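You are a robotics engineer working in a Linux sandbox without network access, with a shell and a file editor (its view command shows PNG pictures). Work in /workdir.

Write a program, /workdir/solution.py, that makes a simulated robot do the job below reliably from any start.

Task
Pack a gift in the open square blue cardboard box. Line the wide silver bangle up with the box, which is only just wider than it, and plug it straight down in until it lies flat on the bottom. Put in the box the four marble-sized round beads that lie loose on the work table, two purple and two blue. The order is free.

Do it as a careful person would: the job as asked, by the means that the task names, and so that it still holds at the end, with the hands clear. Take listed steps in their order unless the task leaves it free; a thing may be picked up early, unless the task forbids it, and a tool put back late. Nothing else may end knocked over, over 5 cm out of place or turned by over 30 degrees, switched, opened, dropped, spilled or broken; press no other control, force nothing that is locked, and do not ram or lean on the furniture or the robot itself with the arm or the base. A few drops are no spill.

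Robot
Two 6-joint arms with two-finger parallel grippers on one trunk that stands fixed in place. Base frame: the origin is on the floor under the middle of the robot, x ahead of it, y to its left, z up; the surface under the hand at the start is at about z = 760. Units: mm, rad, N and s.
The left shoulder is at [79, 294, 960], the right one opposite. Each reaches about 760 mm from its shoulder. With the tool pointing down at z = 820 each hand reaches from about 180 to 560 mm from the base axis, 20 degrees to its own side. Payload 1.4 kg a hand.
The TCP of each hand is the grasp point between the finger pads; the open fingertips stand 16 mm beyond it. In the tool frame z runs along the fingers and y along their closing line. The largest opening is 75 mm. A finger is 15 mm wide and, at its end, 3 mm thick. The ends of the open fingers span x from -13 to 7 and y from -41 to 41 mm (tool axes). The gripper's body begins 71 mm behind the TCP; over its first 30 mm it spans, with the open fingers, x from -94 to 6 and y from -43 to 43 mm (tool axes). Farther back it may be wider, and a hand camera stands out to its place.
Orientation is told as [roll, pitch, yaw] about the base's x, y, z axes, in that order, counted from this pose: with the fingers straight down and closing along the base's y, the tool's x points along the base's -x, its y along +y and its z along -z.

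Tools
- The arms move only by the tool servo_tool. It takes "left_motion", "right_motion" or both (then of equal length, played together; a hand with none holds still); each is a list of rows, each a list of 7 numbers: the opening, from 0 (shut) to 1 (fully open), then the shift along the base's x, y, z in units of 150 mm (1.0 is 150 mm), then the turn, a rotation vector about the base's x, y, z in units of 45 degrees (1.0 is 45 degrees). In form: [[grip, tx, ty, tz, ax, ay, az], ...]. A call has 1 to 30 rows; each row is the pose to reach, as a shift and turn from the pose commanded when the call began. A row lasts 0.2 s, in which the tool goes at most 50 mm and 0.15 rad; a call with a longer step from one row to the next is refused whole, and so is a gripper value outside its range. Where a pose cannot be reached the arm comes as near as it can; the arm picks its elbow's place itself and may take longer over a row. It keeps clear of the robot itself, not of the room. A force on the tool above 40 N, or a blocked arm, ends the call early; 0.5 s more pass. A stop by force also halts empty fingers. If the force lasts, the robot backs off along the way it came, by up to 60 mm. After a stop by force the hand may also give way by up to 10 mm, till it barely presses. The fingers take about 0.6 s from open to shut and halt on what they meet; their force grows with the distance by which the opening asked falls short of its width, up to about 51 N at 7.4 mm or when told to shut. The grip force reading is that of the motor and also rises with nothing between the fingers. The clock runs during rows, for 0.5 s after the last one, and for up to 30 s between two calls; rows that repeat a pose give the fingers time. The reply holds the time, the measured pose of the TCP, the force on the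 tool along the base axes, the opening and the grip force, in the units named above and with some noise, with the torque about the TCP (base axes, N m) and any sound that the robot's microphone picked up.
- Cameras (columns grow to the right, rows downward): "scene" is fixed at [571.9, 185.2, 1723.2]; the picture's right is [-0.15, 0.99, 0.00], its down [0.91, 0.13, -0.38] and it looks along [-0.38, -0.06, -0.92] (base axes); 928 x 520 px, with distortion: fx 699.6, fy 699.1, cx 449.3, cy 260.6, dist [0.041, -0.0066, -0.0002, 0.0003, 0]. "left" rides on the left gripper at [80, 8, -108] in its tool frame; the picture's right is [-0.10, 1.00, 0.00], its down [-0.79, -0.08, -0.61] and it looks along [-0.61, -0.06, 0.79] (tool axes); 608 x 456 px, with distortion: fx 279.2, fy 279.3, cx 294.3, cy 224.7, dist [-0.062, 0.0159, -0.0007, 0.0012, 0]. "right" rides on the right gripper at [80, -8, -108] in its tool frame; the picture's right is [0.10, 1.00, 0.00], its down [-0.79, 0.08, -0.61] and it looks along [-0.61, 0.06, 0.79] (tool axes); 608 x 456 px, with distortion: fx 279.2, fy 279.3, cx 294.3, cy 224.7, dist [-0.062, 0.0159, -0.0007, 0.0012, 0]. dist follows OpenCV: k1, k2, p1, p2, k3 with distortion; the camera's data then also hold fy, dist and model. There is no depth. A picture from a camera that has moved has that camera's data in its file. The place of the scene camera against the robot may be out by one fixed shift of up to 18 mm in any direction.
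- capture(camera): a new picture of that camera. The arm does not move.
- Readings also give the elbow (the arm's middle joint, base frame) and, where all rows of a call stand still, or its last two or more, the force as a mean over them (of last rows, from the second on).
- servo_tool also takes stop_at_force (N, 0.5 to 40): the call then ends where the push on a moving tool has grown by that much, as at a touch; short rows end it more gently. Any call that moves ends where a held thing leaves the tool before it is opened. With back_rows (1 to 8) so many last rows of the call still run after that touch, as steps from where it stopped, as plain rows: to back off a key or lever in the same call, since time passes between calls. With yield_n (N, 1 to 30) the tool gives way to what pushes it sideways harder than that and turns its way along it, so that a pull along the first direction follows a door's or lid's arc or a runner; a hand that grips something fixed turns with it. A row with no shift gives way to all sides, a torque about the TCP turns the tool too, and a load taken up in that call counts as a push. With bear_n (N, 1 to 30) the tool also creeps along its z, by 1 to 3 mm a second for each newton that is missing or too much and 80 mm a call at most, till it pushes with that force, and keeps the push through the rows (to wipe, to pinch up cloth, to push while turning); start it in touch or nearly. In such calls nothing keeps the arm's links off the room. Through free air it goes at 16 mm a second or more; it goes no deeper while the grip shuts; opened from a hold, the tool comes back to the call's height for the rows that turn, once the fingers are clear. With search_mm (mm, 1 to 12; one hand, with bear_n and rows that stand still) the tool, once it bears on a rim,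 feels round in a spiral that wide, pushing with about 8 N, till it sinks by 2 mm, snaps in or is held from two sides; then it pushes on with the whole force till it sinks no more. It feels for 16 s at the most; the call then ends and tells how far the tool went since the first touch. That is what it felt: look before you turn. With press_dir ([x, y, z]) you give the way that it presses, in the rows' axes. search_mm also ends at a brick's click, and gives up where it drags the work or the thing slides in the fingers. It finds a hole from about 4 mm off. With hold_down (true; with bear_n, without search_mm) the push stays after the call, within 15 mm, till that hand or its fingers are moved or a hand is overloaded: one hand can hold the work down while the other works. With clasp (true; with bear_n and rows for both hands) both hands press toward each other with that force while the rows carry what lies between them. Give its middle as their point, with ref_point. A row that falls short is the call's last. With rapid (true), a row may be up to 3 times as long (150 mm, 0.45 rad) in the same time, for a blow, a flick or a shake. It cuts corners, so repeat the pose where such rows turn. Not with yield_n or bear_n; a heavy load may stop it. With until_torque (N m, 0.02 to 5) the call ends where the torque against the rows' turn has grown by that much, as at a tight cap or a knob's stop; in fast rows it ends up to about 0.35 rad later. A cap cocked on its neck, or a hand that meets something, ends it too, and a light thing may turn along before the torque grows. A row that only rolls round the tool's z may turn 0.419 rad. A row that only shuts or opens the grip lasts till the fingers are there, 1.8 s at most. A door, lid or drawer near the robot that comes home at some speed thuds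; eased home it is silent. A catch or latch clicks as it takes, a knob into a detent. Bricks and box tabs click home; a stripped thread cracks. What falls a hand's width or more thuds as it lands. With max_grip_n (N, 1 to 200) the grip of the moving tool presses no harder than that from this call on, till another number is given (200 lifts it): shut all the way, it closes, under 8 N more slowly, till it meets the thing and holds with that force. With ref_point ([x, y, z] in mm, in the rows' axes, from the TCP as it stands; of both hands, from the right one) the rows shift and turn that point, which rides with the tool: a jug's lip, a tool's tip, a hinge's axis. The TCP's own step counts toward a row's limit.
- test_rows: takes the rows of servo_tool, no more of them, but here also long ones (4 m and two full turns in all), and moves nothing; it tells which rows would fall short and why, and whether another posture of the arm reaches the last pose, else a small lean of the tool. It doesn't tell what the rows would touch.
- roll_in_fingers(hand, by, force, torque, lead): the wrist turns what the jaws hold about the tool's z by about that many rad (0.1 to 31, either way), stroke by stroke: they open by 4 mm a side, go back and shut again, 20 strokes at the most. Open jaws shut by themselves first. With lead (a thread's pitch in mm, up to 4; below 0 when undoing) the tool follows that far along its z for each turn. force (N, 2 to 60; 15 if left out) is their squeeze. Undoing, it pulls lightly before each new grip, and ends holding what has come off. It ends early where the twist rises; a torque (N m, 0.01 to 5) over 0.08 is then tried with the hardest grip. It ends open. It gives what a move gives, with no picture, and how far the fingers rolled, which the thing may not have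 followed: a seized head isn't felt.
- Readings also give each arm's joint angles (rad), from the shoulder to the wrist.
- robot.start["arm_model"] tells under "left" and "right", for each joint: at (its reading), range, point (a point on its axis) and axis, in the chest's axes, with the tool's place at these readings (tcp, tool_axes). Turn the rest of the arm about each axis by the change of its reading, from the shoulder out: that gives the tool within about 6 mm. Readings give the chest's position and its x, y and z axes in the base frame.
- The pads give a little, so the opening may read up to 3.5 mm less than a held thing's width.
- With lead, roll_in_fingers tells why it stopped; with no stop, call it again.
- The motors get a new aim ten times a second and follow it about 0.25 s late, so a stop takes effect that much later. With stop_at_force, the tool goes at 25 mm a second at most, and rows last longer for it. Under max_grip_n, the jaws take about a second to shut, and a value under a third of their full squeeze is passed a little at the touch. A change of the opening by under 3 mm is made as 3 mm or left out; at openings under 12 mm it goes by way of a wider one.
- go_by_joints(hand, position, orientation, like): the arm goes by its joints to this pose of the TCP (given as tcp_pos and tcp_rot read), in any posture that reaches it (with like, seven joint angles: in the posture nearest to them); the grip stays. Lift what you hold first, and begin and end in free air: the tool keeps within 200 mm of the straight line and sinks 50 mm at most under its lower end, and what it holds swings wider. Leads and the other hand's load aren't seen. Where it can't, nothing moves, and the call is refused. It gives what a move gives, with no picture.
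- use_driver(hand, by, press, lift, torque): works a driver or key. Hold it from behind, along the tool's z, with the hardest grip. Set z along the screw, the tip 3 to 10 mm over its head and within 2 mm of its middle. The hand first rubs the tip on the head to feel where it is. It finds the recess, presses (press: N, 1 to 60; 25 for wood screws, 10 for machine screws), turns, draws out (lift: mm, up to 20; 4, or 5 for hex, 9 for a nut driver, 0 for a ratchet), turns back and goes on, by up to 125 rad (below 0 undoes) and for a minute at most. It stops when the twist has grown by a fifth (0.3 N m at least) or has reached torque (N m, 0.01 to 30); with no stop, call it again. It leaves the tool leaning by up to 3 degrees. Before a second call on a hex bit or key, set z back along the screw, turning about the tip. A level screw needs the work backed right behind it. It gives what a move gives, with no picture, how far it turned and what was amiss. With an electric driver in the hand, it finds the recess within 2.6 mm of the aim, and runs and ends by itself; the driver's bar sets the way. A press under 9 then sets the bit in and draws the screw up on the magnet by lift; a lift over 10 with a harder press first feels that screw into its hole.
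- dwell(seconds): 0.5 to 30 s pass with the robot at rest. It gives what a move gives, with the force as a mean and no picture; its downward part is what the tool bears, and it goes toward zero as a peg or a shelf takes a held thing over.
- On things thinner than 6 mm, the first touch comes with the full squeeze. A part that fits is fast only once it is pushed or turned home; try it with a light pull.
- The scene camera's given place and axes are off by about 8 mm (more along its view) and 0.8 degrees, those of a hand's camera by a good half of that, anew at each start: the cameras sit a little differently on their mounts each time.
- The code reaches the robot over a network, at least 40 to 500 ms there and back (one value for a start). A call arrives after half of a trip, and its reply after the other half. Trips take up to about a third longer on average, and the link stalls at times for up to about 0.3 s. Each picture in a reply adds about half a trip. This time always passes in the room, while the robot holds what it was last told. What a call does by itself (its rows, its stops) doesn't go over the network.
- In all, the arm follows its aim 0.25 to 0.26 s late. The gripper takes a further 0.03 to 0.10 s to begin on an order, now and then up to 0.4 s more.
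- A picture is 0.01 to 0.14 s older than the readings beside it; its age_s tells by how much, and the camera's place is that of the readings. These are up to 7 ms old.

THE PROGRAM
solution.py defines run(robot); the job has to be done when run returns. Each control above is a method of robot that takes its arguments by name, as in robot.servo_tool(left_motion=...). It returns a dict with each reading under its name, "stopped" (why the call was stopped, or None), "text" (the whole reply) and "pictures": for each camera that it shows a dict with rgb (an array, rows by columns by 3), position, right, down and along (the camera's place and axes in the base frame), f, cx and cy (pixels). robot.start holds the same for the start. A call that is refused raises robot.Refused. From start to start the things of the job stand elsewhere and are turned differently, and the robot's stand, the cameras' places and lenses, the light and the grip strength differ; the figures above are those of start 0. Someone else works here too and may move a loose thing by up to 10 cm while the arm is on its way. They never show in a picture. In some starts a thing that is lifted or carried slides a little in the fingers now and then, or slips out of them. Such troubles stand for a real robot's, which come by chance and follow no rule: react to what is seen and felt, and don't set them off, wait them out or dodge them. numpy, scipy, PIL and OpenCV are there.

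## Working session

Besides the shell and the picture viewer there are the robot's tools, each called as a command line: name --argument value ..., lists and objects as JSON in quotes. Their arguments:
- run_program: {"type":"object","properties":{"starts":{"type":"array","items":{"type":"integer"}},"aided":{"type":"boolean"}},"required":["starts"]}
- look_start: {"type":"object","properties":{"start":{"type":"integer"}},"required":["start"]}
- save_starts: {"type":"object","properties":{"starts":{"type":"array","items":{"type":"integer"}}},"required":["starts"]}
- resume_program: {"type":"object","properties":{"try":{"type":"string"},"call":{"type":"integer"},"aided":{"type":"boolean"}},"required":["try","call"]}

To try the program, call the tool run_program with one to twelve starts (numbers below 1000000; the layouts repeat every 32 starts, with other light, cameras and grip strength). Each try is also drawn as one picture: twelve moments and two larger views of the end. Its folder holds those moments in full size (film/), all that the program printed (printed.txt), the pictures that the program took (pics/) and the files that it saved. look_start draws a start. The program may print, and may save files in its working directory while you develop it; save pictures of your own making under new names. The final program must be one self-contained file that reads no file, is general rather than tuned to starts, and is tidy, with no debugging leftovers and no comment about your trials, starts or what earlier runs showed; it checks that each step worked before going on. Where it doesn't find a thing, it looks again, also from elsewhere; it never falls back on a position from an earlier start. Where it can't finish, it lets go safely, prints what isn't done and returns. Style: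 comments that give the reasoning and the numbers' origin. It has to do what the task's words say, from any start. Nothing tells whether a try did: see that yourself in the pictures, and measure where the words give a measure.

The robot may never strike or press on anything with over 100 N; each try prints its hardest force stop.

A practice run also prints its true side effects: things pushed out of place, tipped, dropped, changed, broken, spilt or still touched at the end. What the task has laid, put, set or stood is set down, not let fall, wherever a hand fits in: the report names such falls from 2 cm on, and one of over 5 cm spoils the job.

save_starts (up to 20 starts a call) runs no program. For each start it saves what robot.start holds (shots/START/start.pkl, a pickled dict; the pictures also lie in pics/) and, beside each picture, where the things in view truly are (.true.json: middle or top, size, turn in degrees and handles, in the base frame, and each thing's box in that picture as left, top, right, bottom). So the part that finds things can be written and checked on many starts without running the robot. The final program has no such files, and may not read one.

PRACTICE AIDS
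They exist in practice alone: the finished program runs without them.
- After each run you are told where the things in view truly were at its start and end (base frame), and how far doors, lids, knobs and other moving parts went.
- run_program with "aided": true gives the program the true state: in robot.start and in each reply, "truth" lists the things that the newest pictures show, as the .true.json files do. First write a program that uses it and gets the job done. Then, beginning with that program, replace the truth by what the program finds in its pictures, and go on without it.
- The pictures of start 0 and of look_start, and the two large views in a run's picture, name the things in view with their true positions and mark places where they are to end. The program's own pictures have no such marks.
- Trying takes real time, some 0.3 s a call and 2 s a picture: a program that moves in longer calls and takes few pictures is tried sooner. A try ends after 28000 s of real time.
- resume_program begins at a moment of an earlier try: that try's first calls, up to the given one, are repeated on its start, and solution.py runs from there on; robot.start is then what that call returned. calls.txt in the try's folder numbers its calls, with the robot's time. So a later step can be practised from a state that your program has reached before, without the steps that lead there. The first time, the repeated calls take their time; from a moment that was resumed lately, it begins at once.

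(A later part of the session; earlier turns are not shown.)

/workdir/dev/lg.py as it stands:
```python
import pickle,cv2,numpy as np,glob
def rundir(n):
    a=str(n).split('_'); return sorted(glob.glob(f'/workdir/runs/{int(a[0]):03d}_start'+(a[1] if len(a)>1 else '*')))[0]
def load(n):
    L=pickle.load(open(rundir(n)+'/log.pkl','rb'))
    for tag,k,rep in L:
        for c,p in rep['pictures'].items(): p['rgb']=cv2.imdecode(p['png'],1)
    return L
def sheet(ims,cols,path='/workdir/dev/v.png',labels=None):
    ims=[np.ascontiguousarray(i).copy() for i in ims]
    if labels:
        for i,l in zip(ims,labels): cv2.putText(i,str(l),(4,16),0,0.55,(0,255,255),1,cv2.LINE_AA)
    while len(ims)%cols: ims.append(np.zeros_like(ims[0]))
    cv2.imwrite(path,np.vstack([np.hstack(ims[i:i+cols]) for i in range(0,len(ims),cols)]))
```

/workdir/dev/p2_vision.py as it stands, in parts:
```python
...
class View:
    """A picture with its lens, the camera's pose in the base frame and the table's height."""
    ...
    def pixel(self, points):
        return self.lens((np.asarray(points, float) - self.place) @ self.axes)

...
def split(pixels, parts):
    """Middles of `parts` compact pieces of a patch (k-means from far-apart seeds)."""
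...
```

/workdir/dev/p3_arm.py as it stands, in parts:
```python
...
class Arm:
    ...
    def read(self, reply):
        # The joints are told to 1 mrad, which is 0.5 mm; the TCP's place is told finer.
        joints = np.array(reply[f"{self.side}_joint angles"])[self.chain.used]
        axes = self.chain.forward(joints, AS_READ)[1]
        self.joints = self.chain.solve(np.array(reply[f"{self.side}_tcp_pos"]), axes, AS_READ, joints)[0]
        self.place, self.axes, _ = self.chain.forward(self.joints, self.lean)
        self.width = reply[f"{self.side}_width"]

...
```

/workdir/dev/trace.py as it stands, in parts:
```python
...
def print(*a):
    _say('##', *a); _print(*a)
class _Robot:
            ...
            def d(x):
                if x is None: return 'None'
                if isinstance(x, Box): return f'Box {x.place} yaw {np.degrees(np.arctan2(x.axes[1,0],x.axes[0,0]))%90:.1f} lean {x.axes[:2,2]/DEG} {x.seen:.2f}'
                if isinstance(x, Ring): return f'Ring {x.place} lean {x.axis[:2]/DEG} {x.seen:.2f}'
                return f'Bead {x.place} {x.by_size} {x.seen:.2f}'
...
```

```bash
cd /workdir/dev; cat x3.py; cat trace.py; cat show.py; cat tr.py
```

```text
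def run(robot):
    L,R=Arm(robot,'left'),Arm(robot,'right')
    v=View(robot.start['pictures']['scene'])
    box=find_box(v,DEG,10); ring=find_bangle(v,DEG,10)
    R.go(np.array([240,-515,950.]),hand_axes(-50*DEG,0))
    a=L
    tilt=15*DEG
    for k in range(2):
        a.go(box.place+UP*(90-15*k),hand_axes(a.bearing(box.place),tilt))
        box=a.level_by(find_box(a.look(),(1.5 if a.levelled else 5)*DEG,15))
    pinch=np.array([-1,0,TIP_Z-(11-8*np.sin(tilt))/np.cos(tilt)])
    ax=hand_axes(a.bearing(ring.place),tilt)
    def aim(ring,rise): return ring.place+UP*rise-ax@pinch
    a.go(aim(ring,55),ax)
    ring=find_bangle(a.look(),1.5*DEG,12); a.table=ring.place[2]-18
    a.set_opening(30)
    for rise in (22,0):
        a.go(aim(ring,rise),ax,60,2.0)
        ring=fit_rim(a.look(),ring.place,UP,1.5*DEG,np.array([6,6,4.]))
        _say('   off',aim(ring,rise)-a.place)
    a.set_opening(75)
    held=(a.axes.T@(ring.place-a.place),a.axes.T@UP)
    def see(v,search=4.):
        r=fit_rim(v,a.point(held[0]),a.axes@held[1],5*DEG,np.array([3,3,3.]),search)
        h=(a.axes.T@(r.place-a.place),a.axes.T@r.axis); _say('   held',h[0],h[1]/DEG)
        return h
    held=see(a.look())
    for dz in (15,25):
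        a.go(a.place+UP*dz,ax,60,3)
        held=see(a.look())
    ax=hand_axes(a.bearing(box.place),tilt); ax=turn(np.cross(ax@held[1],UP))@ax
    def over(rise): return box.place+UP*(rise+18)-ax@held[0]
    for rise in (44,32):
        a.go(over(rise),ax,100,2.0)
        v=a.look(); held=see(v)
        top=circle(a.point(held[0]),a.axes@held[1],BANGLE_RIM,24); low=top-a.axes@held[1]*18
        for i in range(24): v.cover(np.array([top[i],top[i-1],low[i],low[i-1]]),5)
        b=fit_box(v,box.place,box.axes,1.5*DEG,5)
        if b: box=a.level_by(b)
        _say('   off',over(rise)-a.place)
    a.go(over(32),ax,100,1.5)
    a.move(over(-25),ax,20,stop_at_force=22)
    v=a.look(); see(v); fit_box(v,box.place,box.axes,1.5*DEG,5)
    a.set_opening(35); a.look()
    a.go(a.place+UP*40,a.axes,40); a.look()
    for t in (20,0):
        a.go(box.place+UP*70,hand_axes(a.bearing(box.place),t*DEG)); v=a.look(); find_box(v,1.5*DEG,5); fit_rim(v,box.place+UP*22,UP,DEG,np.array([2,2,2.]))
    a.go(np.array([240,515,950.]),hand_axes(50*DEG,0))
    v=View(robot.capture(camera='scene')['pictures']['scene']); b=find_box(v,DEG,10); fit_rim(v,b.place+UP*22,UP,DEG,np.array([2,2,2.]))


# ---- dev tracing
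import pickle as _pk, time as _tm
np.set_printoptions(precision=1, suppress=True, linewidth=200)
_LOG = []
_OUT = []
def _say(*a):
    _OUT.append(' '.join(str(x) for x in a))
_print = print
def print(*a):
    _say('##', *a); _print(*a)
class _Robot:
    def __init__(s, r):
        s._r = r; s.start = r.start; s.Refused = r.Refused; s.n = 0; s.last = r.start; s.truth = None
        _LOG.append(('start', _pack(r.start)))
    def __getattr__(s, name):
        def call(**k):
            rep = getattr(s._r, name)(**k); s.n += 1
            if name != 'test_rows': _LOG.append((name, s.n, {a: b for a, b in k.items()}, _pack(rep)))
            if name == 'servo_tool': s.last = rep
            if name == 'test_rows': _say(f'[{s.n}] test', rep['text'][:150])
            if name == 'capture':
                _say(f'[{s.n}] capture', k['camera']); rep['pictures'][k['camera']]['n'] = s.n; s.truth = rep.get('truth')
            return rep
        return call
def _pack(rep):
    rep = dict(rep)
    rep['pictures'] = {c: {k: v for k, v in p.items() if k != 'rgb'} for c, p in rep.get('pictures', {}).items()}
    return rep
_VIEWS = []
_vinit = View.__init__
def _view_init(s, picture, *a, **k):
    _vinit(s, picture, *a, **k); s.n = picture.get('n', 0); s.pic = {k: v for k, v in picture.items() if k != 'rgb'}; s.found = []; s.info = {}
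    _VIEWS.append(s)
    for v in _VIEWS[:-6]: v.image = v.light = v.tint = None
View.__init__ = _view_init
def _wrap(name):
    f = globals()[name]
    def g(view, *a, **k):
        t = _tm.process_time(); _wrap.depth += 1
        try: r = f(view, *a, **k)
        finally: _wrap.depth -= 1
        if _wrap.depth == 0:
            for x in (r if isinstance(r, list) else [r]):
                if x is not None: view.found.append((type(x).__name__, tuple(x)))
            def d(x):
                if x is None: return 'None'
                if isinstance(x, Box): return f'Box {x.place} yaw {np.degrees(np.arctan2(x.axes[1,0],x.axes[0,0]))%90:.1f} lean {x.axes[:2,2]/DEG} {x.seen:.2f}'
                if isinstance(x, Ring): return f'Ring {x.place} lean {x.axis[:2]/DEG} {x.seen:.2f}'
                return f'Bead {x.place} {x.by_size} {x.seen:.2f}'
            _say(f'     {name}', ' | '.join(d(x) for x in (r if isinstance(r, list) else [r])), f'({_tm.process_time()-t:.1f}s)')
        return r
    globals()[name] = g
_wrap.depth = 0
for _n in ('fit_box', 'find_box', 'fit_rim', 'find_bangle', 'find_beads'): _wrap(_n)
_aview = Arm.view
def _arm_view(s, picture):
    v = _aview(s, picture); v.info = dict(side=s.side, place=s.place, axes=s.axes, width=s.width, mount=s.mount, lean=s.lean, joints=s.joints); return v
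Arm.view = _arm_view
_move, _open = Arm.move, Arm.set_opening
def _arm_move(s, place, axes, speed=200.0, **k):
    d = place - s.place; r = _move(s, place, axes, speed, **k); L = s.robot.last
    _say(f'[{s.robot.n}] t={L["t"]:.0f} {s.side[0]} to', place, 'rpy', Rotation.from_matrix(axes @ TOOL_DOWN).as_euler('xyz') / DEG, 'd', d, 'err', s.place - place, turn_vector(s.axes @ axes.T) / DEG, 'F', L[s.side + '_force'], 'w', s.width, (r or '')[:200], L.get('sound', ''))
    return r
def _arm_open(s, opening, **k):
    p = s.place; _open(s, opening, **k); L = s.robot.last
    _say(f'[{s.robot.n}] t={L["t"]:.0f} {s.side[0]} opening {opening:.0f} -> {s.width} force', L[s.side + '_grasp_force'], 'moved', s.place - p, 'F', L[s.side + '_force'], L['stopped'] or '', L.get('sound', ''))
Arm.move, Arm.set_opening = _arm_move, _arm_open
_run = run
def run(robot):
    try: _run(_Robot(robot))
    except Exception:
        import traceback; _say(traceback.format_exc()); _print(traceback.format_exc()[-600:])
    finally:
        open('trace.txt', 'w').write('\n'.join(_OUT) + '\n')
        _pk.dump(dict(log=_LOG, views=[dict(n=v.n, pic=v.pic, place=v.place, axes=v.axes, table=v.table, found=v.found, info=v.info, covered=cv2.imencode('.png', v.covered)[1]) for v in _VIEWS if v.found or v.info or v.size[0] > 700]), open('trace.pkl', 'wb'))
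"""show.py run n1 n2 ... [-r raw] [-z zoom x0 y0 x1 y1]: pictures with overlays"""
import sys,pickle,glob
from lg import sheet,rundir
exec(open('/workdir/dev/p1_head.py').read()+open('/workdir/dev/p2_vision.py').read())
def views(run):
    d=rundir(run); T=pickle.load(open(d+'/trace.pkl','rb')); out={}
    F=dict(zip([e[1] for e in T['log'] if e[0]=='capture'],sorted(glob.glob(d+'/pics/*.png'))[3:]))
    for v in T['views']:
        if v['n']==0: continue
        v['file']=F[v['n']]; out[v['n']]=v
    return out,T['log']
def picture(v): return dict(v['pic'],rgb=cv2.imread(v['file'])[...,::-1].copy())
def make(v,cover=True):
    w=View(picture(v),v['place'],v['axes'],v['table'])
    if cover: w.covered=cv2.imdecode(v['covered'],0)
    return w
def draw(w,found,crop=None,z=1.,cover=False,gamma=.7):
    x0,y0,x1,y1=crop or (0,0,*w.size)
    im=(255*(w.image[...,::-1]/255)**gamma).astype(np.uint8)
    if cover: im[cv2.morphologyEx(w.covered,cv2.MORPH_GRADIENT,np.ones((2,2)))>0]=(255,255,0)
    im=cv2.resize(np.ascontiguousarray(im[y0:y1,x0:x1]),None,fx=z,fy=z,interpolation=cv2.INTER_CUBIC)
    def dots(uv,c):
        for q in (uv-[x0,y0]+.5)*z-.5:
            if np.abs(q).max()<5000: cv2.circle(im,tuple(np.round(q*16).astype(int)),12,c,-1,cv2.LINE_AA,4)
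    for k,x in found:
        if k=='Box': dots(box_outline(w,x[0],x[1])[1][::3],(0,0,255))
        if k=='Ring': dots(w.pixel(circle(x[0],x[1],BANGLE_RIM,60)),(0,255,0))
        if k=='Bead': dots(w.pixel(circle(x[1],unit(x[1]-w.place),8,16)),(0,255,255))
    return im
if __name__=='__main__':
    a=sys.argv[1:]; raw='-r' in a; cov='-c' in a; a=[x for x in a if x not in('-r','-c')]; crop=None; z=1.; cols=None
    if '-n' in a: i=a.index('-n'); cols=int(a[i+1]); a=a[:i]+a[i+2:]
    if '-z' in a: i=a.index('-z'); z=float(a[i+1]); crop=tuple(map(int,a[i+2:i+6])); a=a[:i]
    V,_=views(a[0]); ns=list(map(int,a[1:]))
    ims=[draw(make(V[n]),[] if raw else V[n]['found'],crop,z,cov) for n in ns]
    H,W=max(i.shape[0] for i in ims),max(i.shape[1] for i in ims)
    ims=[cv2.copyMakeBorder(i,0,H-i.shape[0],0,W-i.shape[1],0) for i in ims]
    sheet(ims,cols or min(len(ims),max(1,1700//W)),labels=ns)
import sys,pickle
from lg import rundir
T=pickle.load(open(rundir(sys.argv[1])+'/trace.pkl','rb')); lo,hi=(int(sys.argv[3]),int(sys.argv[4])) if len(sys.argv)>3 else (0,9999)
for e in T['log'][1:]:
    if e[0]=='capture' and lo<=e[1]<=hi:
        print(e[1],[(t['name'][-10:],t['centre'],t.get('tilt'),t.get('yaw'),t.get('foot_top_z'))for t in e[3].get('truth',[]) if any(w in t['name'] for w in sys.argv[2].split(','))])
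```

View /workdir/start0/pics/000_scene.png

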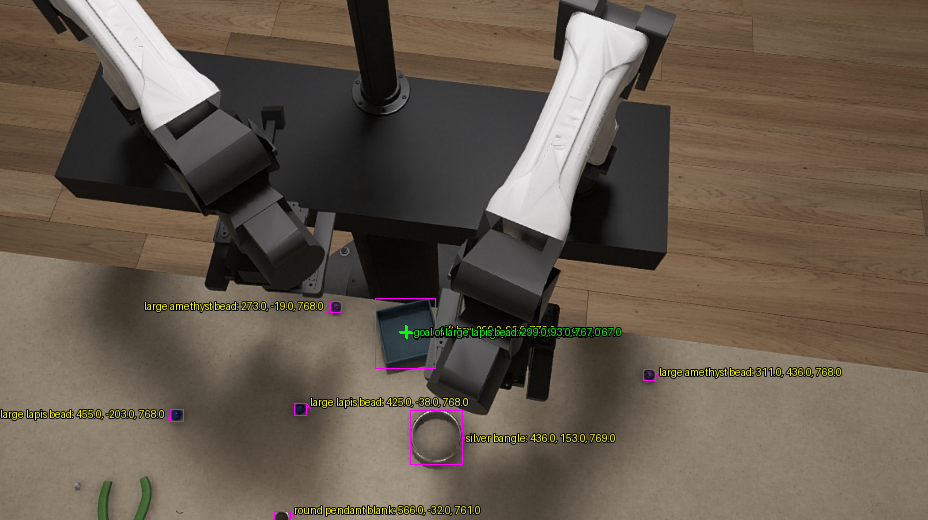

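```bash
cd /workdir; ls; ls runs; ls shots | head -50; cat dev/lg.py; cat runs/008_start3/trace.txt | cut -c1-260; python3 -c "
import json;d=json.load(open('shots/0/'+[f for f in __import__('os').listdir('shots/0') if 'true' in f][0])) if 0 else None"; ls shots/0 shots/0/pics
```

```text
dev
pics
runs
shots
solution.py
start0
002_start0
003_start4
004_start1
005_start0
006_start0
007_start0
008_start0
008_start3
009_start0
0
1
10
11
12
13
14
15
2
3
4
5
6
7
8
9
import pickle,cv2,numpy as np,glob
def rundir(n):
    a=str(n).split('_'); return sorted(glob.glob(f'/workdir/runs/{int(a[0]):03d}_start'+(a[1] if len(a)>1 else '*')))[0]
def load(n):
    L=pickle.load(open(rundir(n)+'/log.pkl','rb'))
    for tag,k,rep in L:
        for c,p in rep['pictures'].items(): p['rgb']=cv2.imdecode(p['png'],1)
    return L
def sheet(ims,cols,path='/workdir/dev/v.png',labels=None):
    ims=[np.ascontiguousarray(i).copy() for i in ims]
    if labels:
        for i,l in zip(ims,labels): cv2.putText(i,str(l),(4,16),0,0.55,(0,255,255),1,cv2.LINE_AA)
    while len(ims)%cols: ims.append(np.zeros_like(ims[0]))
    cv2.imwrite(path,np.vstack([np.hstack(ims[i:i+cols]) for i in range(0,len(ims),cols)]))
shots/0:
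pics
start.pkl

shots/0/pics:
000_left.json
000_left.png
000_left.true.json
000_right.json
000_right.png
000_right.true.json
000_scene.json
000_scene.png
000_scene.true.jsoncat: runs/008_start3/trace.txt: No such file or directory
```

```bash
cd /workdir; cat runs/009_start0/trace.txt | cut -c1-230; python3 -c "
import json;d=json.load(open('shots/0/pics/000_scene.true.json'))
for t in (d if isinstance(d,list) else d.get('things',d)): print(t)" | cut -c1-400; ls runs/009_start0 runs/009_start0/pics
```

```text
     find_box Box [299.4  86.6 758. ] yaw 22.2 lean [ 0.1 -0.2] 0.67 (0.1s)
     find_bangle Ring [433.3 145.8 767.3] lean [-0.2 -0.1] 0.74 (0.4s)
[1] t=6 r to [ 240. -515.  950.] rpy [  0.   0. -50.] d [ -27.  -462.6  -26.8] err [-1.   1.2 -2.7] [ 0.4  0.2 -0.1] F [-2.8, 4.6, -1.7] w 75.0  
[2] t=9 l to [299.4  86.6 848. ] rpy [ -0.  -15.  -41.7] d [ -34.4 -124.2 -129.4] err [-1.7  2.2 -3. ] [ 0.5  0.6 -0.1] F [1.9, -1.9, 0.7] w 75.0  
[3] t=10 l to [299.4  86.6 848. ] rpy [ -0.  -15.  -41.7] d [ 1.7 -2.2  3. ] err [ 0.5 -0.7  2.1] [-0.4 -0.5  0. ] F [0.0, -0.1, -1.6] w 75.0  
[4] capture left
     find_box Box [294.5  93.1 758.2] yaw 24.1 lean [ 3.4 -4.2] 0.66 (0.1s)
[5] t=11 l to [299.9  86.4 832.8] rpy [  0.  -15.  -41.7] d [  0.    0.5 -17.3] err [-0.5 -0.4 -0. ] [-0.2 -0.1  0.2] F [-3.1, 3.6, -0.1] w 75.0  
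[6] capture left
     find_box Box [298.9  88.2 757.5] yaw 24.0 lean [ 0.1 -0. ] 0.65 (0.1s)
[7] t=14 l to [430.8 146.9 828.6] rpy [  0.  -15.  -22.4] d [131.4  60.9  -4.2] err [ 1.3 -1.4  1.5] [-0.  -0.1 -0.1] F [-6.3, 0.7, -0.6] w 75.0  
[8] capture left
     find_bangle Ring [436.9 151.  776.4] lean [-3.1  1. ] 0.64 (0.3s)
[9] t=16 l opening 30 -> 29.6 force 0.1 moved [ 0.9  1.  -0.2] F [-3.4, 0.6, 0.4]  
[10] t=18 l to [434.3 152.  804.7] rpy [  0.  -15.  -22.4] d [  1.3   5.5 -25.2] err [ 1.  -0.3  1.1] [-0.  -0.5  0.1] F [-0.1, -0.3, 2.2] w 29.6  
[11] capture left
     fit_rim Ring [435.3 153.1 775.5] lean [-1.4  1.8] 0.53 (0.0s)
   off [-2.5  2.4 -2.1]
[12] t=20 l to [432.8 154.1 781.7] rpy [  0.  -15.  -22.4] d [ -2.5   2.4 -24.1] err [-1.   0.6  0.3] [0.1 0.1 0.1] F [-1.4, 0.0, 1.8] w 29.6  
[13] capture left
     fit_rim Ring [431.2 155.2 778.7] lean [-0.4  0.8] 0.44 (0.1s)
   off [-3.1  1.6  3. ]
[14] t=26 l opening 75 -> 51.0 force 0.0 moved [1.2 0.2 0.1] F [-3.3, 1.7, 3.4]  
[15] capture left
     fit_rim Ring [432.6 154.2 778. ] lean [-1.9  1. ] 0.42 (0.1s)
   held [ 1.2 -0.8  4. ] [-13.    0.2 -55.8]
[16] t=27 l to [433.  154.9 797.1] rpy [  0.  -15.  -22.4] d [ 0.  0. 15.] err [-2.7 -0.3 -3.2] [0.3 0.3 0. ] F [-4.8, 1.6, -2.8] w 51.0  
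[17] t=28 l to [433.  154.9 797.1] rpy [  0.  -15.  -22.4] d [2.7 0.3 3.2] err [-0.4  0.7 -0.9] [ 0.1  0.2 -0.2] F [-1.2, -0.6, -3.1] w 51.0  
[18] capture left
     fit_rim Ring [435.1 154.4 789.3] lean [-4.   0.4] 0.45 (0.0s)
   held [-0.9 -0.2  7.4] [-10.9  -1.1 -56.2]
[19] t=30 l to [432.6 155.6 821.2] rpy [  0.  -15.  -22.4] d [ 0.  0. 25.] err [ 0.4  1.6 -1. ] [-0.   0.1  0.3] F [-0.9, 0.5, -4.6] w 51.0  
[20] capture left
     fit_rim Ring [435.5 155.9 813. ] lean [-4.4  0.4] 0.57 (0.0s)
   held [-0.8 -0.2  7.7] [-10.6  -1.4 -56.3]
[21] t=34 l to [297.5  89.9 826.9] rpy [ -1.4 -10.7 -41.3] d [-135.5  -67.3    6.7] err [ 0.7 -1.3  0.6] [-0.2  0.1  0. ] F [2.9, -2.3, -1.4] w 51.0  
[22] capture left
     fit_rim Ring [299.8  87.1 820.4] lean [0.9 2.2] 0.38 (0.0s)
   held [-0.8  0.1  7.4] [ -9.9   0.6 -56.4]
     fit_box Box [298.5  88.3 758.3] yaw 23.8 lean [ 0.1 -0.2] 0.53 (0.1s)
   off [-1.1  0.9 -0.1]
[23] t=35 l to [297.1  89.5 815.4] rpy [ -1.4 -10.7 -41.3] d [ -1.1   0.9 -12.1] err [ 0.2 -0.5  1.2] [-0.2 -0.  -0.1] F [0.5, 0.7, 2.3] w 51.0  
[24] capture left
     fit_rim Ring [297.8  88.  811. ] lean [2.  2.7] 0.42 (0.0s)
   held [ 0.  -0.3  5.7] [-10.5   1.8 -56.3]
     fit_box Box [298.2  89.6 759.1] yaw 23.9 lean [-0.2  0.5] 0.39 (0.1s)
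   off [ 0.2  2.1 -1.9]
[25] t=36 l to [297.5  91.1 814.7] rpy [ -1.4 -10.7 -41.3] d [ 0.2  2.1 -1.9] err [ 0.1 -0.8  0.6] [-0.1 -0.1 -0.3] F [4.0, -3.9, -2.2] w 51.0  
[26] t=40 l to [297.5  91.1 757.7] rpy [ -1.4 -10.7 -41.3] d [ -0.1   0.8 -57.6] err [ 4.4 -9.4 52.1] [-2.3 -1.  -0.3] F [0.3, -1.0, 0.2] w 51.2 stopped in row 12 (left hand): the force on the tool changed by as much as was asked;
[27] capture left
     fit_rim Ring [302.3  80.4 804.2] lean [0.  6.5] 0.57 (0.0s)
   held [ 0.1 -0.5  5.7] [ -8.6   2.4 -56.6]
     fit_box None (0.1s)
[28] t=42 l opening 35 -> 35.3 force 0.0 moved [ 1.5 -0.8 -0.4] F [0.6, -0.4, 0.8]  
[29] capture left
[30] t=44 l to [303.4  80.9 849.4] rpy [ -2.5 -13.4 -41.4] d [ 0.  0. 40.] err [ 8.3 -8.7 -3.4] [-1.9 -2.  -0.1] F [1.2, -1.1, -2.4] w 35.3  
[31] t=45 l to [303.4  80.9 849.4] rpy [ -2.5 -13.4 -41.4] d [-8.3  8.7  3.4] err [ 3.8 -3.3 -0.7] [-1.  -0.9  0. ] F [1.0, -2.1, -2.2] w 35.3  
[32] t=46 l to [303.4  80.9 849.4] rpy [ -2.5 -13.4 -41.4] d [-3.8  3.3  0.7] err [ 3.2 -4.8  0.3] [-0.9 -0.9  0.2] F [-4.0, 4.1, -0.2] w 35.3  
[33] t=48 l to [303.4  80.9 849.4] rpy [ -2.5 -13.4 -41.4] d [-3.2  4.8 -0.3] err [ 3.6 -3.3  0.3] [-0.8 -0.7 -0. ] F [-0.3, -0.5, 1.3] w 35.3  
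[34] capture left
[35] t=49 l to [298.   90.2 829.1] rpy [  0.  -20.  -41.4] d [ -9.   12.6 -20.6] err [ 3.6 -4.6  0.2] [-1.1 -0.8 -0.1] F [5.5, -2.3, -0.3] w 35.3  
[36] t=50 l to [298.   90.2 829.1] rpy [  0.  -20.  -41.4] d [-3.6  4.6 -0.2] err [ 2.8 -2.5 -0.7] [-1.  -0.7  0.1] F [2.7, -2.0, -0.9] w 35.3  
[37] capture left
     find_box Box [302.7  81.  758.2] yaw 26.2 lean [-0.2  0.8] 0.43 (0.1s)
     fit_rim Ring [300.3  90.4 779.3] lean [ 0.3 -0.4] 0.24 (0.1s)
[38] t=52 l to [298.   90.2 829.1] rpy [  0.    0.  -41.4] d [-2.8  2.5  0.7] err [ 2.9 -4.5  0.6] [-0.6 -1.  -0.2] F [-3.0, 3.1, -1.4] w 35.3  
[39] t=54 l to [298.   90.2 829.1] rpy [  0.    0.  -41.4] d [-2.9  4.5 -0.6] err [ 1.5 -1.5 -1.4] [-0.4 -0.2 -0.2] F [1.3, -3.7, 0.0] w 35.3  
[40] capture left
     find_box Box [301.1  85.1 761.5] yaw 26.3 lean [-1.1  1.9] 0.61 (0.1s)
     fit_rim Ring [295.5  89.8 784.5] lean [-0.6  0.9] 0.25 (0.1s)
[41] t=58 l to [240. 515. 950.] rpy [ 0.  0. 50.] d [-59.5 426.3 122.3] err [ -4.3 -11.5   0.4] [ 0.8 -0.2  0.2] F [-4.1, -3.7, -2.7] w 35.3  
[42] t=59 l to [240. 515. 950.] rpy [ 0.  0. 50.] d [ 4.3 11.5 -0.4] err [-0.7 -5.1 -5. ] [-0.3 -0.1  0. ] F [-2.2, -3.4, -2.3] w 35.3  
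[43] t=60 l to [240. 515. 950.] rpy [ 0.  0. 50.] d [0.7 5.1 5. ] err [-2.9 -3.7 -7.4] [-0.6  0.3 -0.3] F [-0.1, -2.4, -1.4] w 35.3  
[44] t=61 l to [240. 515. 950.] rpy [ 0.  0. 50.] d [2.9 3.7 7.4] err [-0.9 -3.4 -7.2] [-0.6  0.2  0. ] F [1.0, 0.1, 0.7] w 35.3  
[45] capture scene
     find_box Box [300.9  77.3 753.9] yaw 24.5 lean [ 0.1 -0.1] 0.72 (0.0s)
     fit_rim Ring [298.7  72.2 777.1] lean [0.2 0.3] 0.52 (0.1s)
{'name': 'silver bangle', 'centre': [436.0, 153.0, 769.0], 'size': [71.0, 71.0, 18.0], 'yaw': 56.0, 'tilt': 0, 'foot_top_z': [760.0, 778.0], 'box': [410, 410, 462, 464]}
{'name': 'gift box', 'centre': [299.0, 93.0, 773.0], 'size': [80.0, 80.0, 26.0], 'yaw': -158.0, 'tilt': 0, 'foot_top_z': [760.0, 786.0], 'box': [375, 298, 435, 368]}
{'name': 'large amethyst bead', 'centre': [273.0, -19.0, 768.0], 'size': [16.0, 16.0, 16.0], 'yaw': 113.0, 'tilt': 0, 'foot_top_z': [760.0, 776.0], 'box': [330, 301, 341, 312]}
{'name': 'large amethyst bead', 'centre': [311.0, 436.0, 768.0], 'size': [16.0, 16.0, 16.0], 'yaw': -63.0, 'tilt': 0, 'foot_top_z': [760.0, 776.0], 'box': [643, 369, 655, 380]}
{'name': 'large lapis bead', 'centre': [455.0, -203.0, 768.0], 'size': [16.0, 16.0, 16.0], 'yaw': 22.0, 'tilt': 0, 'foot_top_z': [760.0, 776.0], 'box': [170, 409, 183, 421]}
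{'name': 'large lapis bead', 'centre': [425.0, -38.0, 768.0], 'size': [16.0, 16.0, 16.0], 'yaw': -152.0, 'tilt': 0, 'foot_top_z': [760.0, 776.0], 'box': [294, 403, 306, 415]}
{'name': 'chain-nose pliers', 'centre': [580.0, 147.0, 764.0], 'size': [138.0, 22.0, 9.0], 'yaw': -90.0, 'tilt': 0, 'foot_top_z': [760.0, 769.0]}
{'name': 'chain-nose pliers handle', 'centre': [616.0, 155.0, 764.0], 'moves': 'turns', 'axis': [0.0, 0.0, 1.0], 'pivot': [585.0, 109.0, 764.0], 'now': -0.0, 'shut_open': [17.0, 0.0]}
{'name': 'peacock pendant', 'centre': [588.0, 47.0, 766.0], 'size': [22.0, 38.0, 11.0], 'yaw': -90.0, 'tilt': 0, 'foot_top_z': [760.0, 771.0]}
{'name': 'round pendant blank', 'centre': [566.0, -32.0, 761.0], 'size': [20.0, 20.0, 2.0], 'yaw': -90.0, 'tilt': 0, 'foot_top_z': [760.0, 762.0], 'box': [274, 511, 290, 527]}
{'name': 'flat-nose pliers', 'centre': [607.0, 373.0, 764.0], 'size': [138.0, 22.0, 9.0], 'yaw': -18.0, 'tilt': 0, 'foot_top_z': [760.0, 769.0]}
{'name': 'stone bead link', 'centre': [609.0, 63.0, 764.0], 'size': [22.0, 8.0, 8.0], 'yaw': 90.0, 'tilt': 10, 'foot_top_z': [758.0, 770.0]}
{'name': 'wire-wrapped silk bead', 'centre': [633.0, 84.0, 765.0], 'size': [36.0, 11.0, 10.0], 'yaw': -128.0, 'tilt': 1, 'foot_top_z': [759.0, 771.0]}
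{'name': 'stone bead link', 'centre': [609.0, 32.0, 764.0], 'size': [22.0, 8.0, 8.0], 'yaw': -90.0, 'tilt': 1, 'foot_top_z': [760.0, 768.0]}
{'name': 'stone bead link', 'centre': [653.0, 100.0, 764.0], 'size': [22.0, 8.0, 8.0], 'yaw': 45.0, 'tilt': 0, 'foot_top_z': [760.0, 768.0]}
{'name': 'flat-nose pliers handle', 'centre': [610.0, 408.0, 764.0], 'moves': 'turns', 'axis': [0.0, 0.0, 1.0], 'pivot': [645.0, 365.0, 764.0], 'now': -0.0, 'shut_open': [17.0, 0.0]}
runs/009_start0:
calls.txt
film
film.png
pics
printed.txt
solution.py
trace.pkl
trace.txt

runs/009_start0/pics:
000_left.json
000_left.png
000_right.json
000_right.png
000_scene.json
000_scene.png
005_left.json
005_left.png
008_left.json
008_left.png
010_left.json
010_left.png
014_left.json
014_left.png
016_left.json
016_left.png
019_left.json
019_left.png
022_left.json
022_left.png
024_left.json
024_left.png
027_left.json
027_left.png
029_left.json
029_left.png
033_left.json
033_left.png
035_left.json
035_left.png
041_left.json
041_left.png
044_left.json
044_left.png
048_left.json
048_left.png
054_scene.json
054_scene.png
```

```bash
cd /workdir/dev; cat t1.py; cat t10.py; cat base.py | head -45; cat summ.py
```

```text
import pickle,json,sys,time
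exec(open('p1_head.py').read()+open('p2_vision.py').read())
np.set_printoptions(precision=1,suppress=True,linewidth=220)
for i in map(int,sys.argv[1:]):
    s=pickle.load(open(f'../shots/{i}/start.pkl','rb'))
    for c in ['scene','left','right']:
        T=json.load(open(f'../shots/{i}/pics/000_{c}.true.json'))['things']
        g=lambda w:[np.array(t['centre']) for t in T if w in t['name'] and 'box' in t]
        t0=time.time()
        v=View(s['pictures'][c]); o=f'{i} {c[0]} '
        b=find_box(v,(1 if c=='scene' else 4)*DEG,10)
        o+='box '+(f"{b.place-g('gift')[0]+[0,0,13] if g('gift') else 'FALSE'} {b.seen:.2f}" if b else 'MISS' if g('gift') else '-')
        r=find_bangle(v,(1 if c=='scene' else 4)*DEG,10); cs=list(rim_candidates(v))
        o+=' | ring '+(f"{r.place-g('bangle')[0]-[0,0,9] if g('bangle') else 'FALSE'} {r.seen:.2f}" if r else 'MISS' if g('bangle') else '-')+' (%.2f %.2f)'%(cs[0][1],cs[1][1])
        B=find_beads(v); tb=g('large')
        o+=f' | beads {len(B)}/{len(tb)} '+' '.join('%.0f:%.2f:%.2f'%(min([gap(b.place,t) for t in tb]+[999]),np.linalg.norm(b.by_size-v.place)/np.linalg.norm(b.place-v.place),b.seen) for b in B)
        print(o,'%.1fs'%(time.time()-t0))
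import pickle,json,sys,time
exec(open('p1_head.py').read()+open('p2_vision.py').read()+open('p3_arm.py').read())
np.set_printoptions(precision=0,suppress=True,linewidth=220)
class Rb: pass
for i in range(16):
    s=pickle.load(open(f'../shots/{i}/start.pkl','rb')); rb=Rb(); rb.start=s; o=f'{i:2d} '
    for c in ['scene','left','right']:
        T=json.load(open(f'../shots/{i}/pics/000_scene.true.json'))['things']
        tr=[np.array(t['centre']) for t in T if 'bangle' in t['name']][0]
        v=View(s['pictures'][c]) if c=='scene' else Arm(rb,c).view(s['pictures'][c])
        o+=f'|{c[0]} '
        for p,sc in list(rim_candidates(v))[:2]:
            r=fit_rim(v,p,UP,(1 if c=='scene' else 4)*DEG,np.array([20,20,10.]))
            near=min(T,key=lambda t:gap(t['centre'],p))
            o+=f"{gap(p,tr):4.0f}:{sc:.2f}/{r.seen if r else 0:.2f} "+('' if gap(p,tr)<45 or sc<.3 else near['name'][-6:])+' '
    print(o)
import numpy as np, pickle, time
from scipy.spatial.transform import Rotation as Rot
DOWN=np.diag([-1.,1.,-1.])
def rpy2R(r): return Rot.from_euler('xyz',r).as_matrix()@DOWN
class Rec:
    def __init__(s,robot):
        s.r=robot; s.log=[('start',{},robot.start)]; s.last=robot.start
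        s.cmd={h:(np.array(robot.start[h+'_tcp_pos'],float),rpy2R(robot.start[h+'_tcp_rot'])) for h in('left','right')}
        s.grip={'left':1.,'right':1.}
    def call(s,name,tag='',**k):
        t=time.time()
        rep=getattr(s.r,name)(**k)
        if name=='capture': rep={**s.last,**rep}
        s.log.append((tag or name,k,rep)); s.last=rep
        return rep
    def cap(s,c,tag=''): return s.call('capture',tag or 'cap',camera=c)
    def pose(s,h): return np.array(s.last[h+'_tcp_pos'],float),rpy2R(s.last[h+'_tcp_rot'])
    def rel(s,h,d,rv=(0,0,0),g=None,step=30.,hold=0,tag='',**k):
        if g is not None: s.grip[h]=g
        d=np.array(d,float); rv=np.array(rv,float)
        n=int(max(1,np.ceil(np.linalg.norm(d)/step),np.ceil(np.linalg.norm(rv)/0.12)))
        rows=[[s.grip[h],*(d*i/n/150),*(rv*i/n/(np.pi/4))] for i in range(1,n+1)]
        rows+=[rows[-1]]*hold
        rows=[[float(x) for x in r] for r in rows]
        rep=s.call('servo_tool',tag,**{h+'_motion':rows},**k)
        p,R=s.cmd[h]; s.cmd[h]=(p+d,Rot.from_rotvec(rv).as_matrix()@R)
        q,Q=s.pose(h)
        print(f"{tag:10s} t={rep['t']:.1f} {h[0]} cmd",np.round(s.cmd[h][0],1),'err',np.round(q-s.cmd[h][0],1),'rot',np.round(np.degrees(Rot.from_matrix(Q@s.cmd[h][1].T).as_rotvec()),1),'F',rep[h+'_force'],'w',rep[h+'_width'],rep[h+'_grasp_force'],rep['stopped'] or '',list(rep.get('pictures',{})))
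        return rep
    def to(s,h,p,rpy,**k):
        c,R=s.cmd[h]
        return s.rel(h,np.array(p)-c,Rot.from_matrix(rpy2R(rpy)@R.T).as_rotvec(),**k)
    def save(s):
        import cv2
        out=[]
        for tag,k,rep in s.log:
            rep=dict(rep); pics={}
            for c,p in rep.get('pictures',{}).items():
                p=dict(p); p['png']=cv2.imencode('.png',p.pop('rgb'))[1]; pics[c]=p
            rep['pictures']=pics; out.append((tag,k,rep))
        pickle.dump(out,open('log.pkl','wb'))
import json,pickle,sys,glob,os
import numpy as np, cv2
ids=[int(a) for a in sys.argv[1:]]
for i in ids:
    s=pickle.load(open(f'shots/{i}/start.pkl','rb'))
    th={}
    for c in ['scene','left','right']:
        for t in json.load(open(f'shots/{i}/pics/000_{c}.true.json'))['things']:
            k=(t['name'],tuple(t['centre']))
            th.setdefault(k,[t,''])
            if 'box' in t: th[k][1]+=c[0]
    print('==',i,'L',s['left_tcp_pos'],s['left_tcp_rot'],'R',s['right_tcp_pos'],s['right_tcp_rot'],'chest',s['chest position'],'cam',s['pictures']['scene']['position'], s['pictures']['scene']['rgb'].shape,s['pictures']['left']['rgb'].shape, s['pictures']['left']['f'])
    for (n,c),(t,v) in th.items():
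        if any(w in n for w in ['bangle','gift','large']):
            print('   ',n,c,t['size'],t['yaw'],v)
    print('    others:',[(n,tuple(int(x) for x in c[:2])) for (n,c) in th if not any(w in n for w in ['bangle','gift','large','handle'])])
```

```bash
cd /workdir/dev; cat > t11.py <<'EOF'
import pickle,json,sys,time
exec(open('p1_head.py').read()+open('p2_vision.py').read())
np.set_printoptions(precision=0,suppress=True,linewidth=220)
for i in range(16):
    s=pickle.load(open(f'../shots/{i}/start.pkl','rb')); v=View(s['pictures']['scene'])
    th={}
    for c in ['scene','left','right']:
        for t in json.load(open(f'../shots/{i}/pics/000_{c}.true.json'))['things']: th[(t['name'],tuple(t['centre']))]=t
    o=f'{i:2d} '
    for (n,c),t in th.items():
        if any(w in n for w in ('bangle','gift','large')):
            p=v.pixel(np.array(c)); m=min(p.min(),(v.size-p).min())
            o+=f"{n.split()[-1][:3]}({c[0]:.0f},{c[1]:.0f})"+(f'!{m:.0f}' if m<40 else '')+' '
    print(o, 'tallest', max((t['foot_top_z'][1],n) for (n,c),t in th.items() if 'foot_top_z' in t and 'gift' not in n and 'bangle' not in n and 'large' not in n))
EOF
python3 t11.py
```

```text
 0 ban(436,153) box(299,93) bea(273,-19) bea(311,436) bea(455,-203) bea(425,-38)  tallest (771.0, 'wire-wrapped silk bead')
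 1 ban(380,260) box(414,48) bea(313,-301) bea(266,387) bea(296,-238) bea(287,-132)  tallest (771.0, 'wire-wrapped silk bead')
 2 ban(484,127) box(496,6) bea(495,-247) bea(401,363) bea(361,-200) bea(478,-115)  tallest (771.0, 'wire-wrapped silk bead')
 3 ban(518,104) box(435,-146) bea(323,-186) bea(318,111) bea(440,-237) bea(332,-87)  tallest (779.0, 'steel bench block')
 4 ban(415,219) box(400,99) bea(444,-73) bea(374,376) bea(326,-343) bea(351,-215)  tallest (771.0, 'wire-wrapped silk bead')
 5 ban(390,85) box(354,-109) bea(343,-247) bea(446,268) bea(406,-257) bea(422,-113)  tallest (779.0, 'steel bench block')Traceback (most recent call last):
  File "/workdir/dev/t11.py", line 14, in <module>
    print(o, 'tallest', max((t['foot_top_z'][1],n) for (n,c),t in th.items() if 'foot_top_z' in t and 'gift' not in n and 'bangle' not in n and 'large' not in n))
                        ~~~^^^^^^^^^^^^^^^^^^^^^^^^^^^^^^^^^^^^^^^^^^^^^^^^^^^^^^^^^^^^^^^^^^^^^^^^^^^^^^^^^^^^^^^^^^^^^^^^^^^^^^^^^^^^^^^^^^^^^^^^^^^^^^^^^^^^^^
ValueError: max() iterable argument is empty
```

```bash
cd /workdir/dev; sed -i "s/and 'large' not in n))/and 'large' not in n) if len(th)>7 else '')/; s/max((t\['foot_top_z'\]\[1\],n) for/max([(0,'')]+[(t['foot_top_z'][1],n) for/; s/and 'large' not in n) if len/and 'large' not in n]) if len/" t11.py; python3 t11.py | tail -10
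```

```text
 6 ban(572,180) box(489,11) bea(529,-111) bea(464,362) bea(562,-248) bea(399,-128)  tallest 
 7 ban(425,197) box(360,-37) bea(357,-112) bea(455,306) bea(328,-175) bea(364,-180)  tallest (771.0, 'wire-wrapped silk bead')
 8 ban(294,197) box(453,53) bea(305,-223) bea(284,292) bea(456,-183) bea(285,-118)  tallest (771.0, 'wire-wrapped silk bead')
 9 ban(544,134) box(512,-90) bea(360,-222) bea(414,418) bea(500,-366) bea(371,-1)  tallest (779.0, 'steel bench block')
10 ban(485,145) box(500,28) bea(433,-110) bea(492,352) bea(350,-167) bea(315,-61)  tallest (771.0, 'wire-wrapped silk bead')
11 ban(455,249) box(333,-83) bea(291,-167) bea(261,299) bea(347,-251) bea(440,-124)  tallest (779.0, 'steel bench block')
12 ban(317,110) box(351,-75) bea(365,-308) bea(334,379) bea(441,-377) bea(341,-158)  tallest (771.0, 'wire-wrapped silk bead')
13 ban(450,244) box(465,106) bea(374,-281) bea(460,329) bea(348,-203) bea(473,-84)  tallest 
14 ban(501,225) box(472,121) bea(444,-247) bea(499,291) bea(398,-339) bea(463,-69)  tallest (771.0, 'wire-wrapped silk bead')
15 ban(408,97) box(532,51) bea(437,-213) bea(446,235) bea(376,-332) bea(478,-110)  tallest (771.0, 'wire-wrapped silk bead')
```

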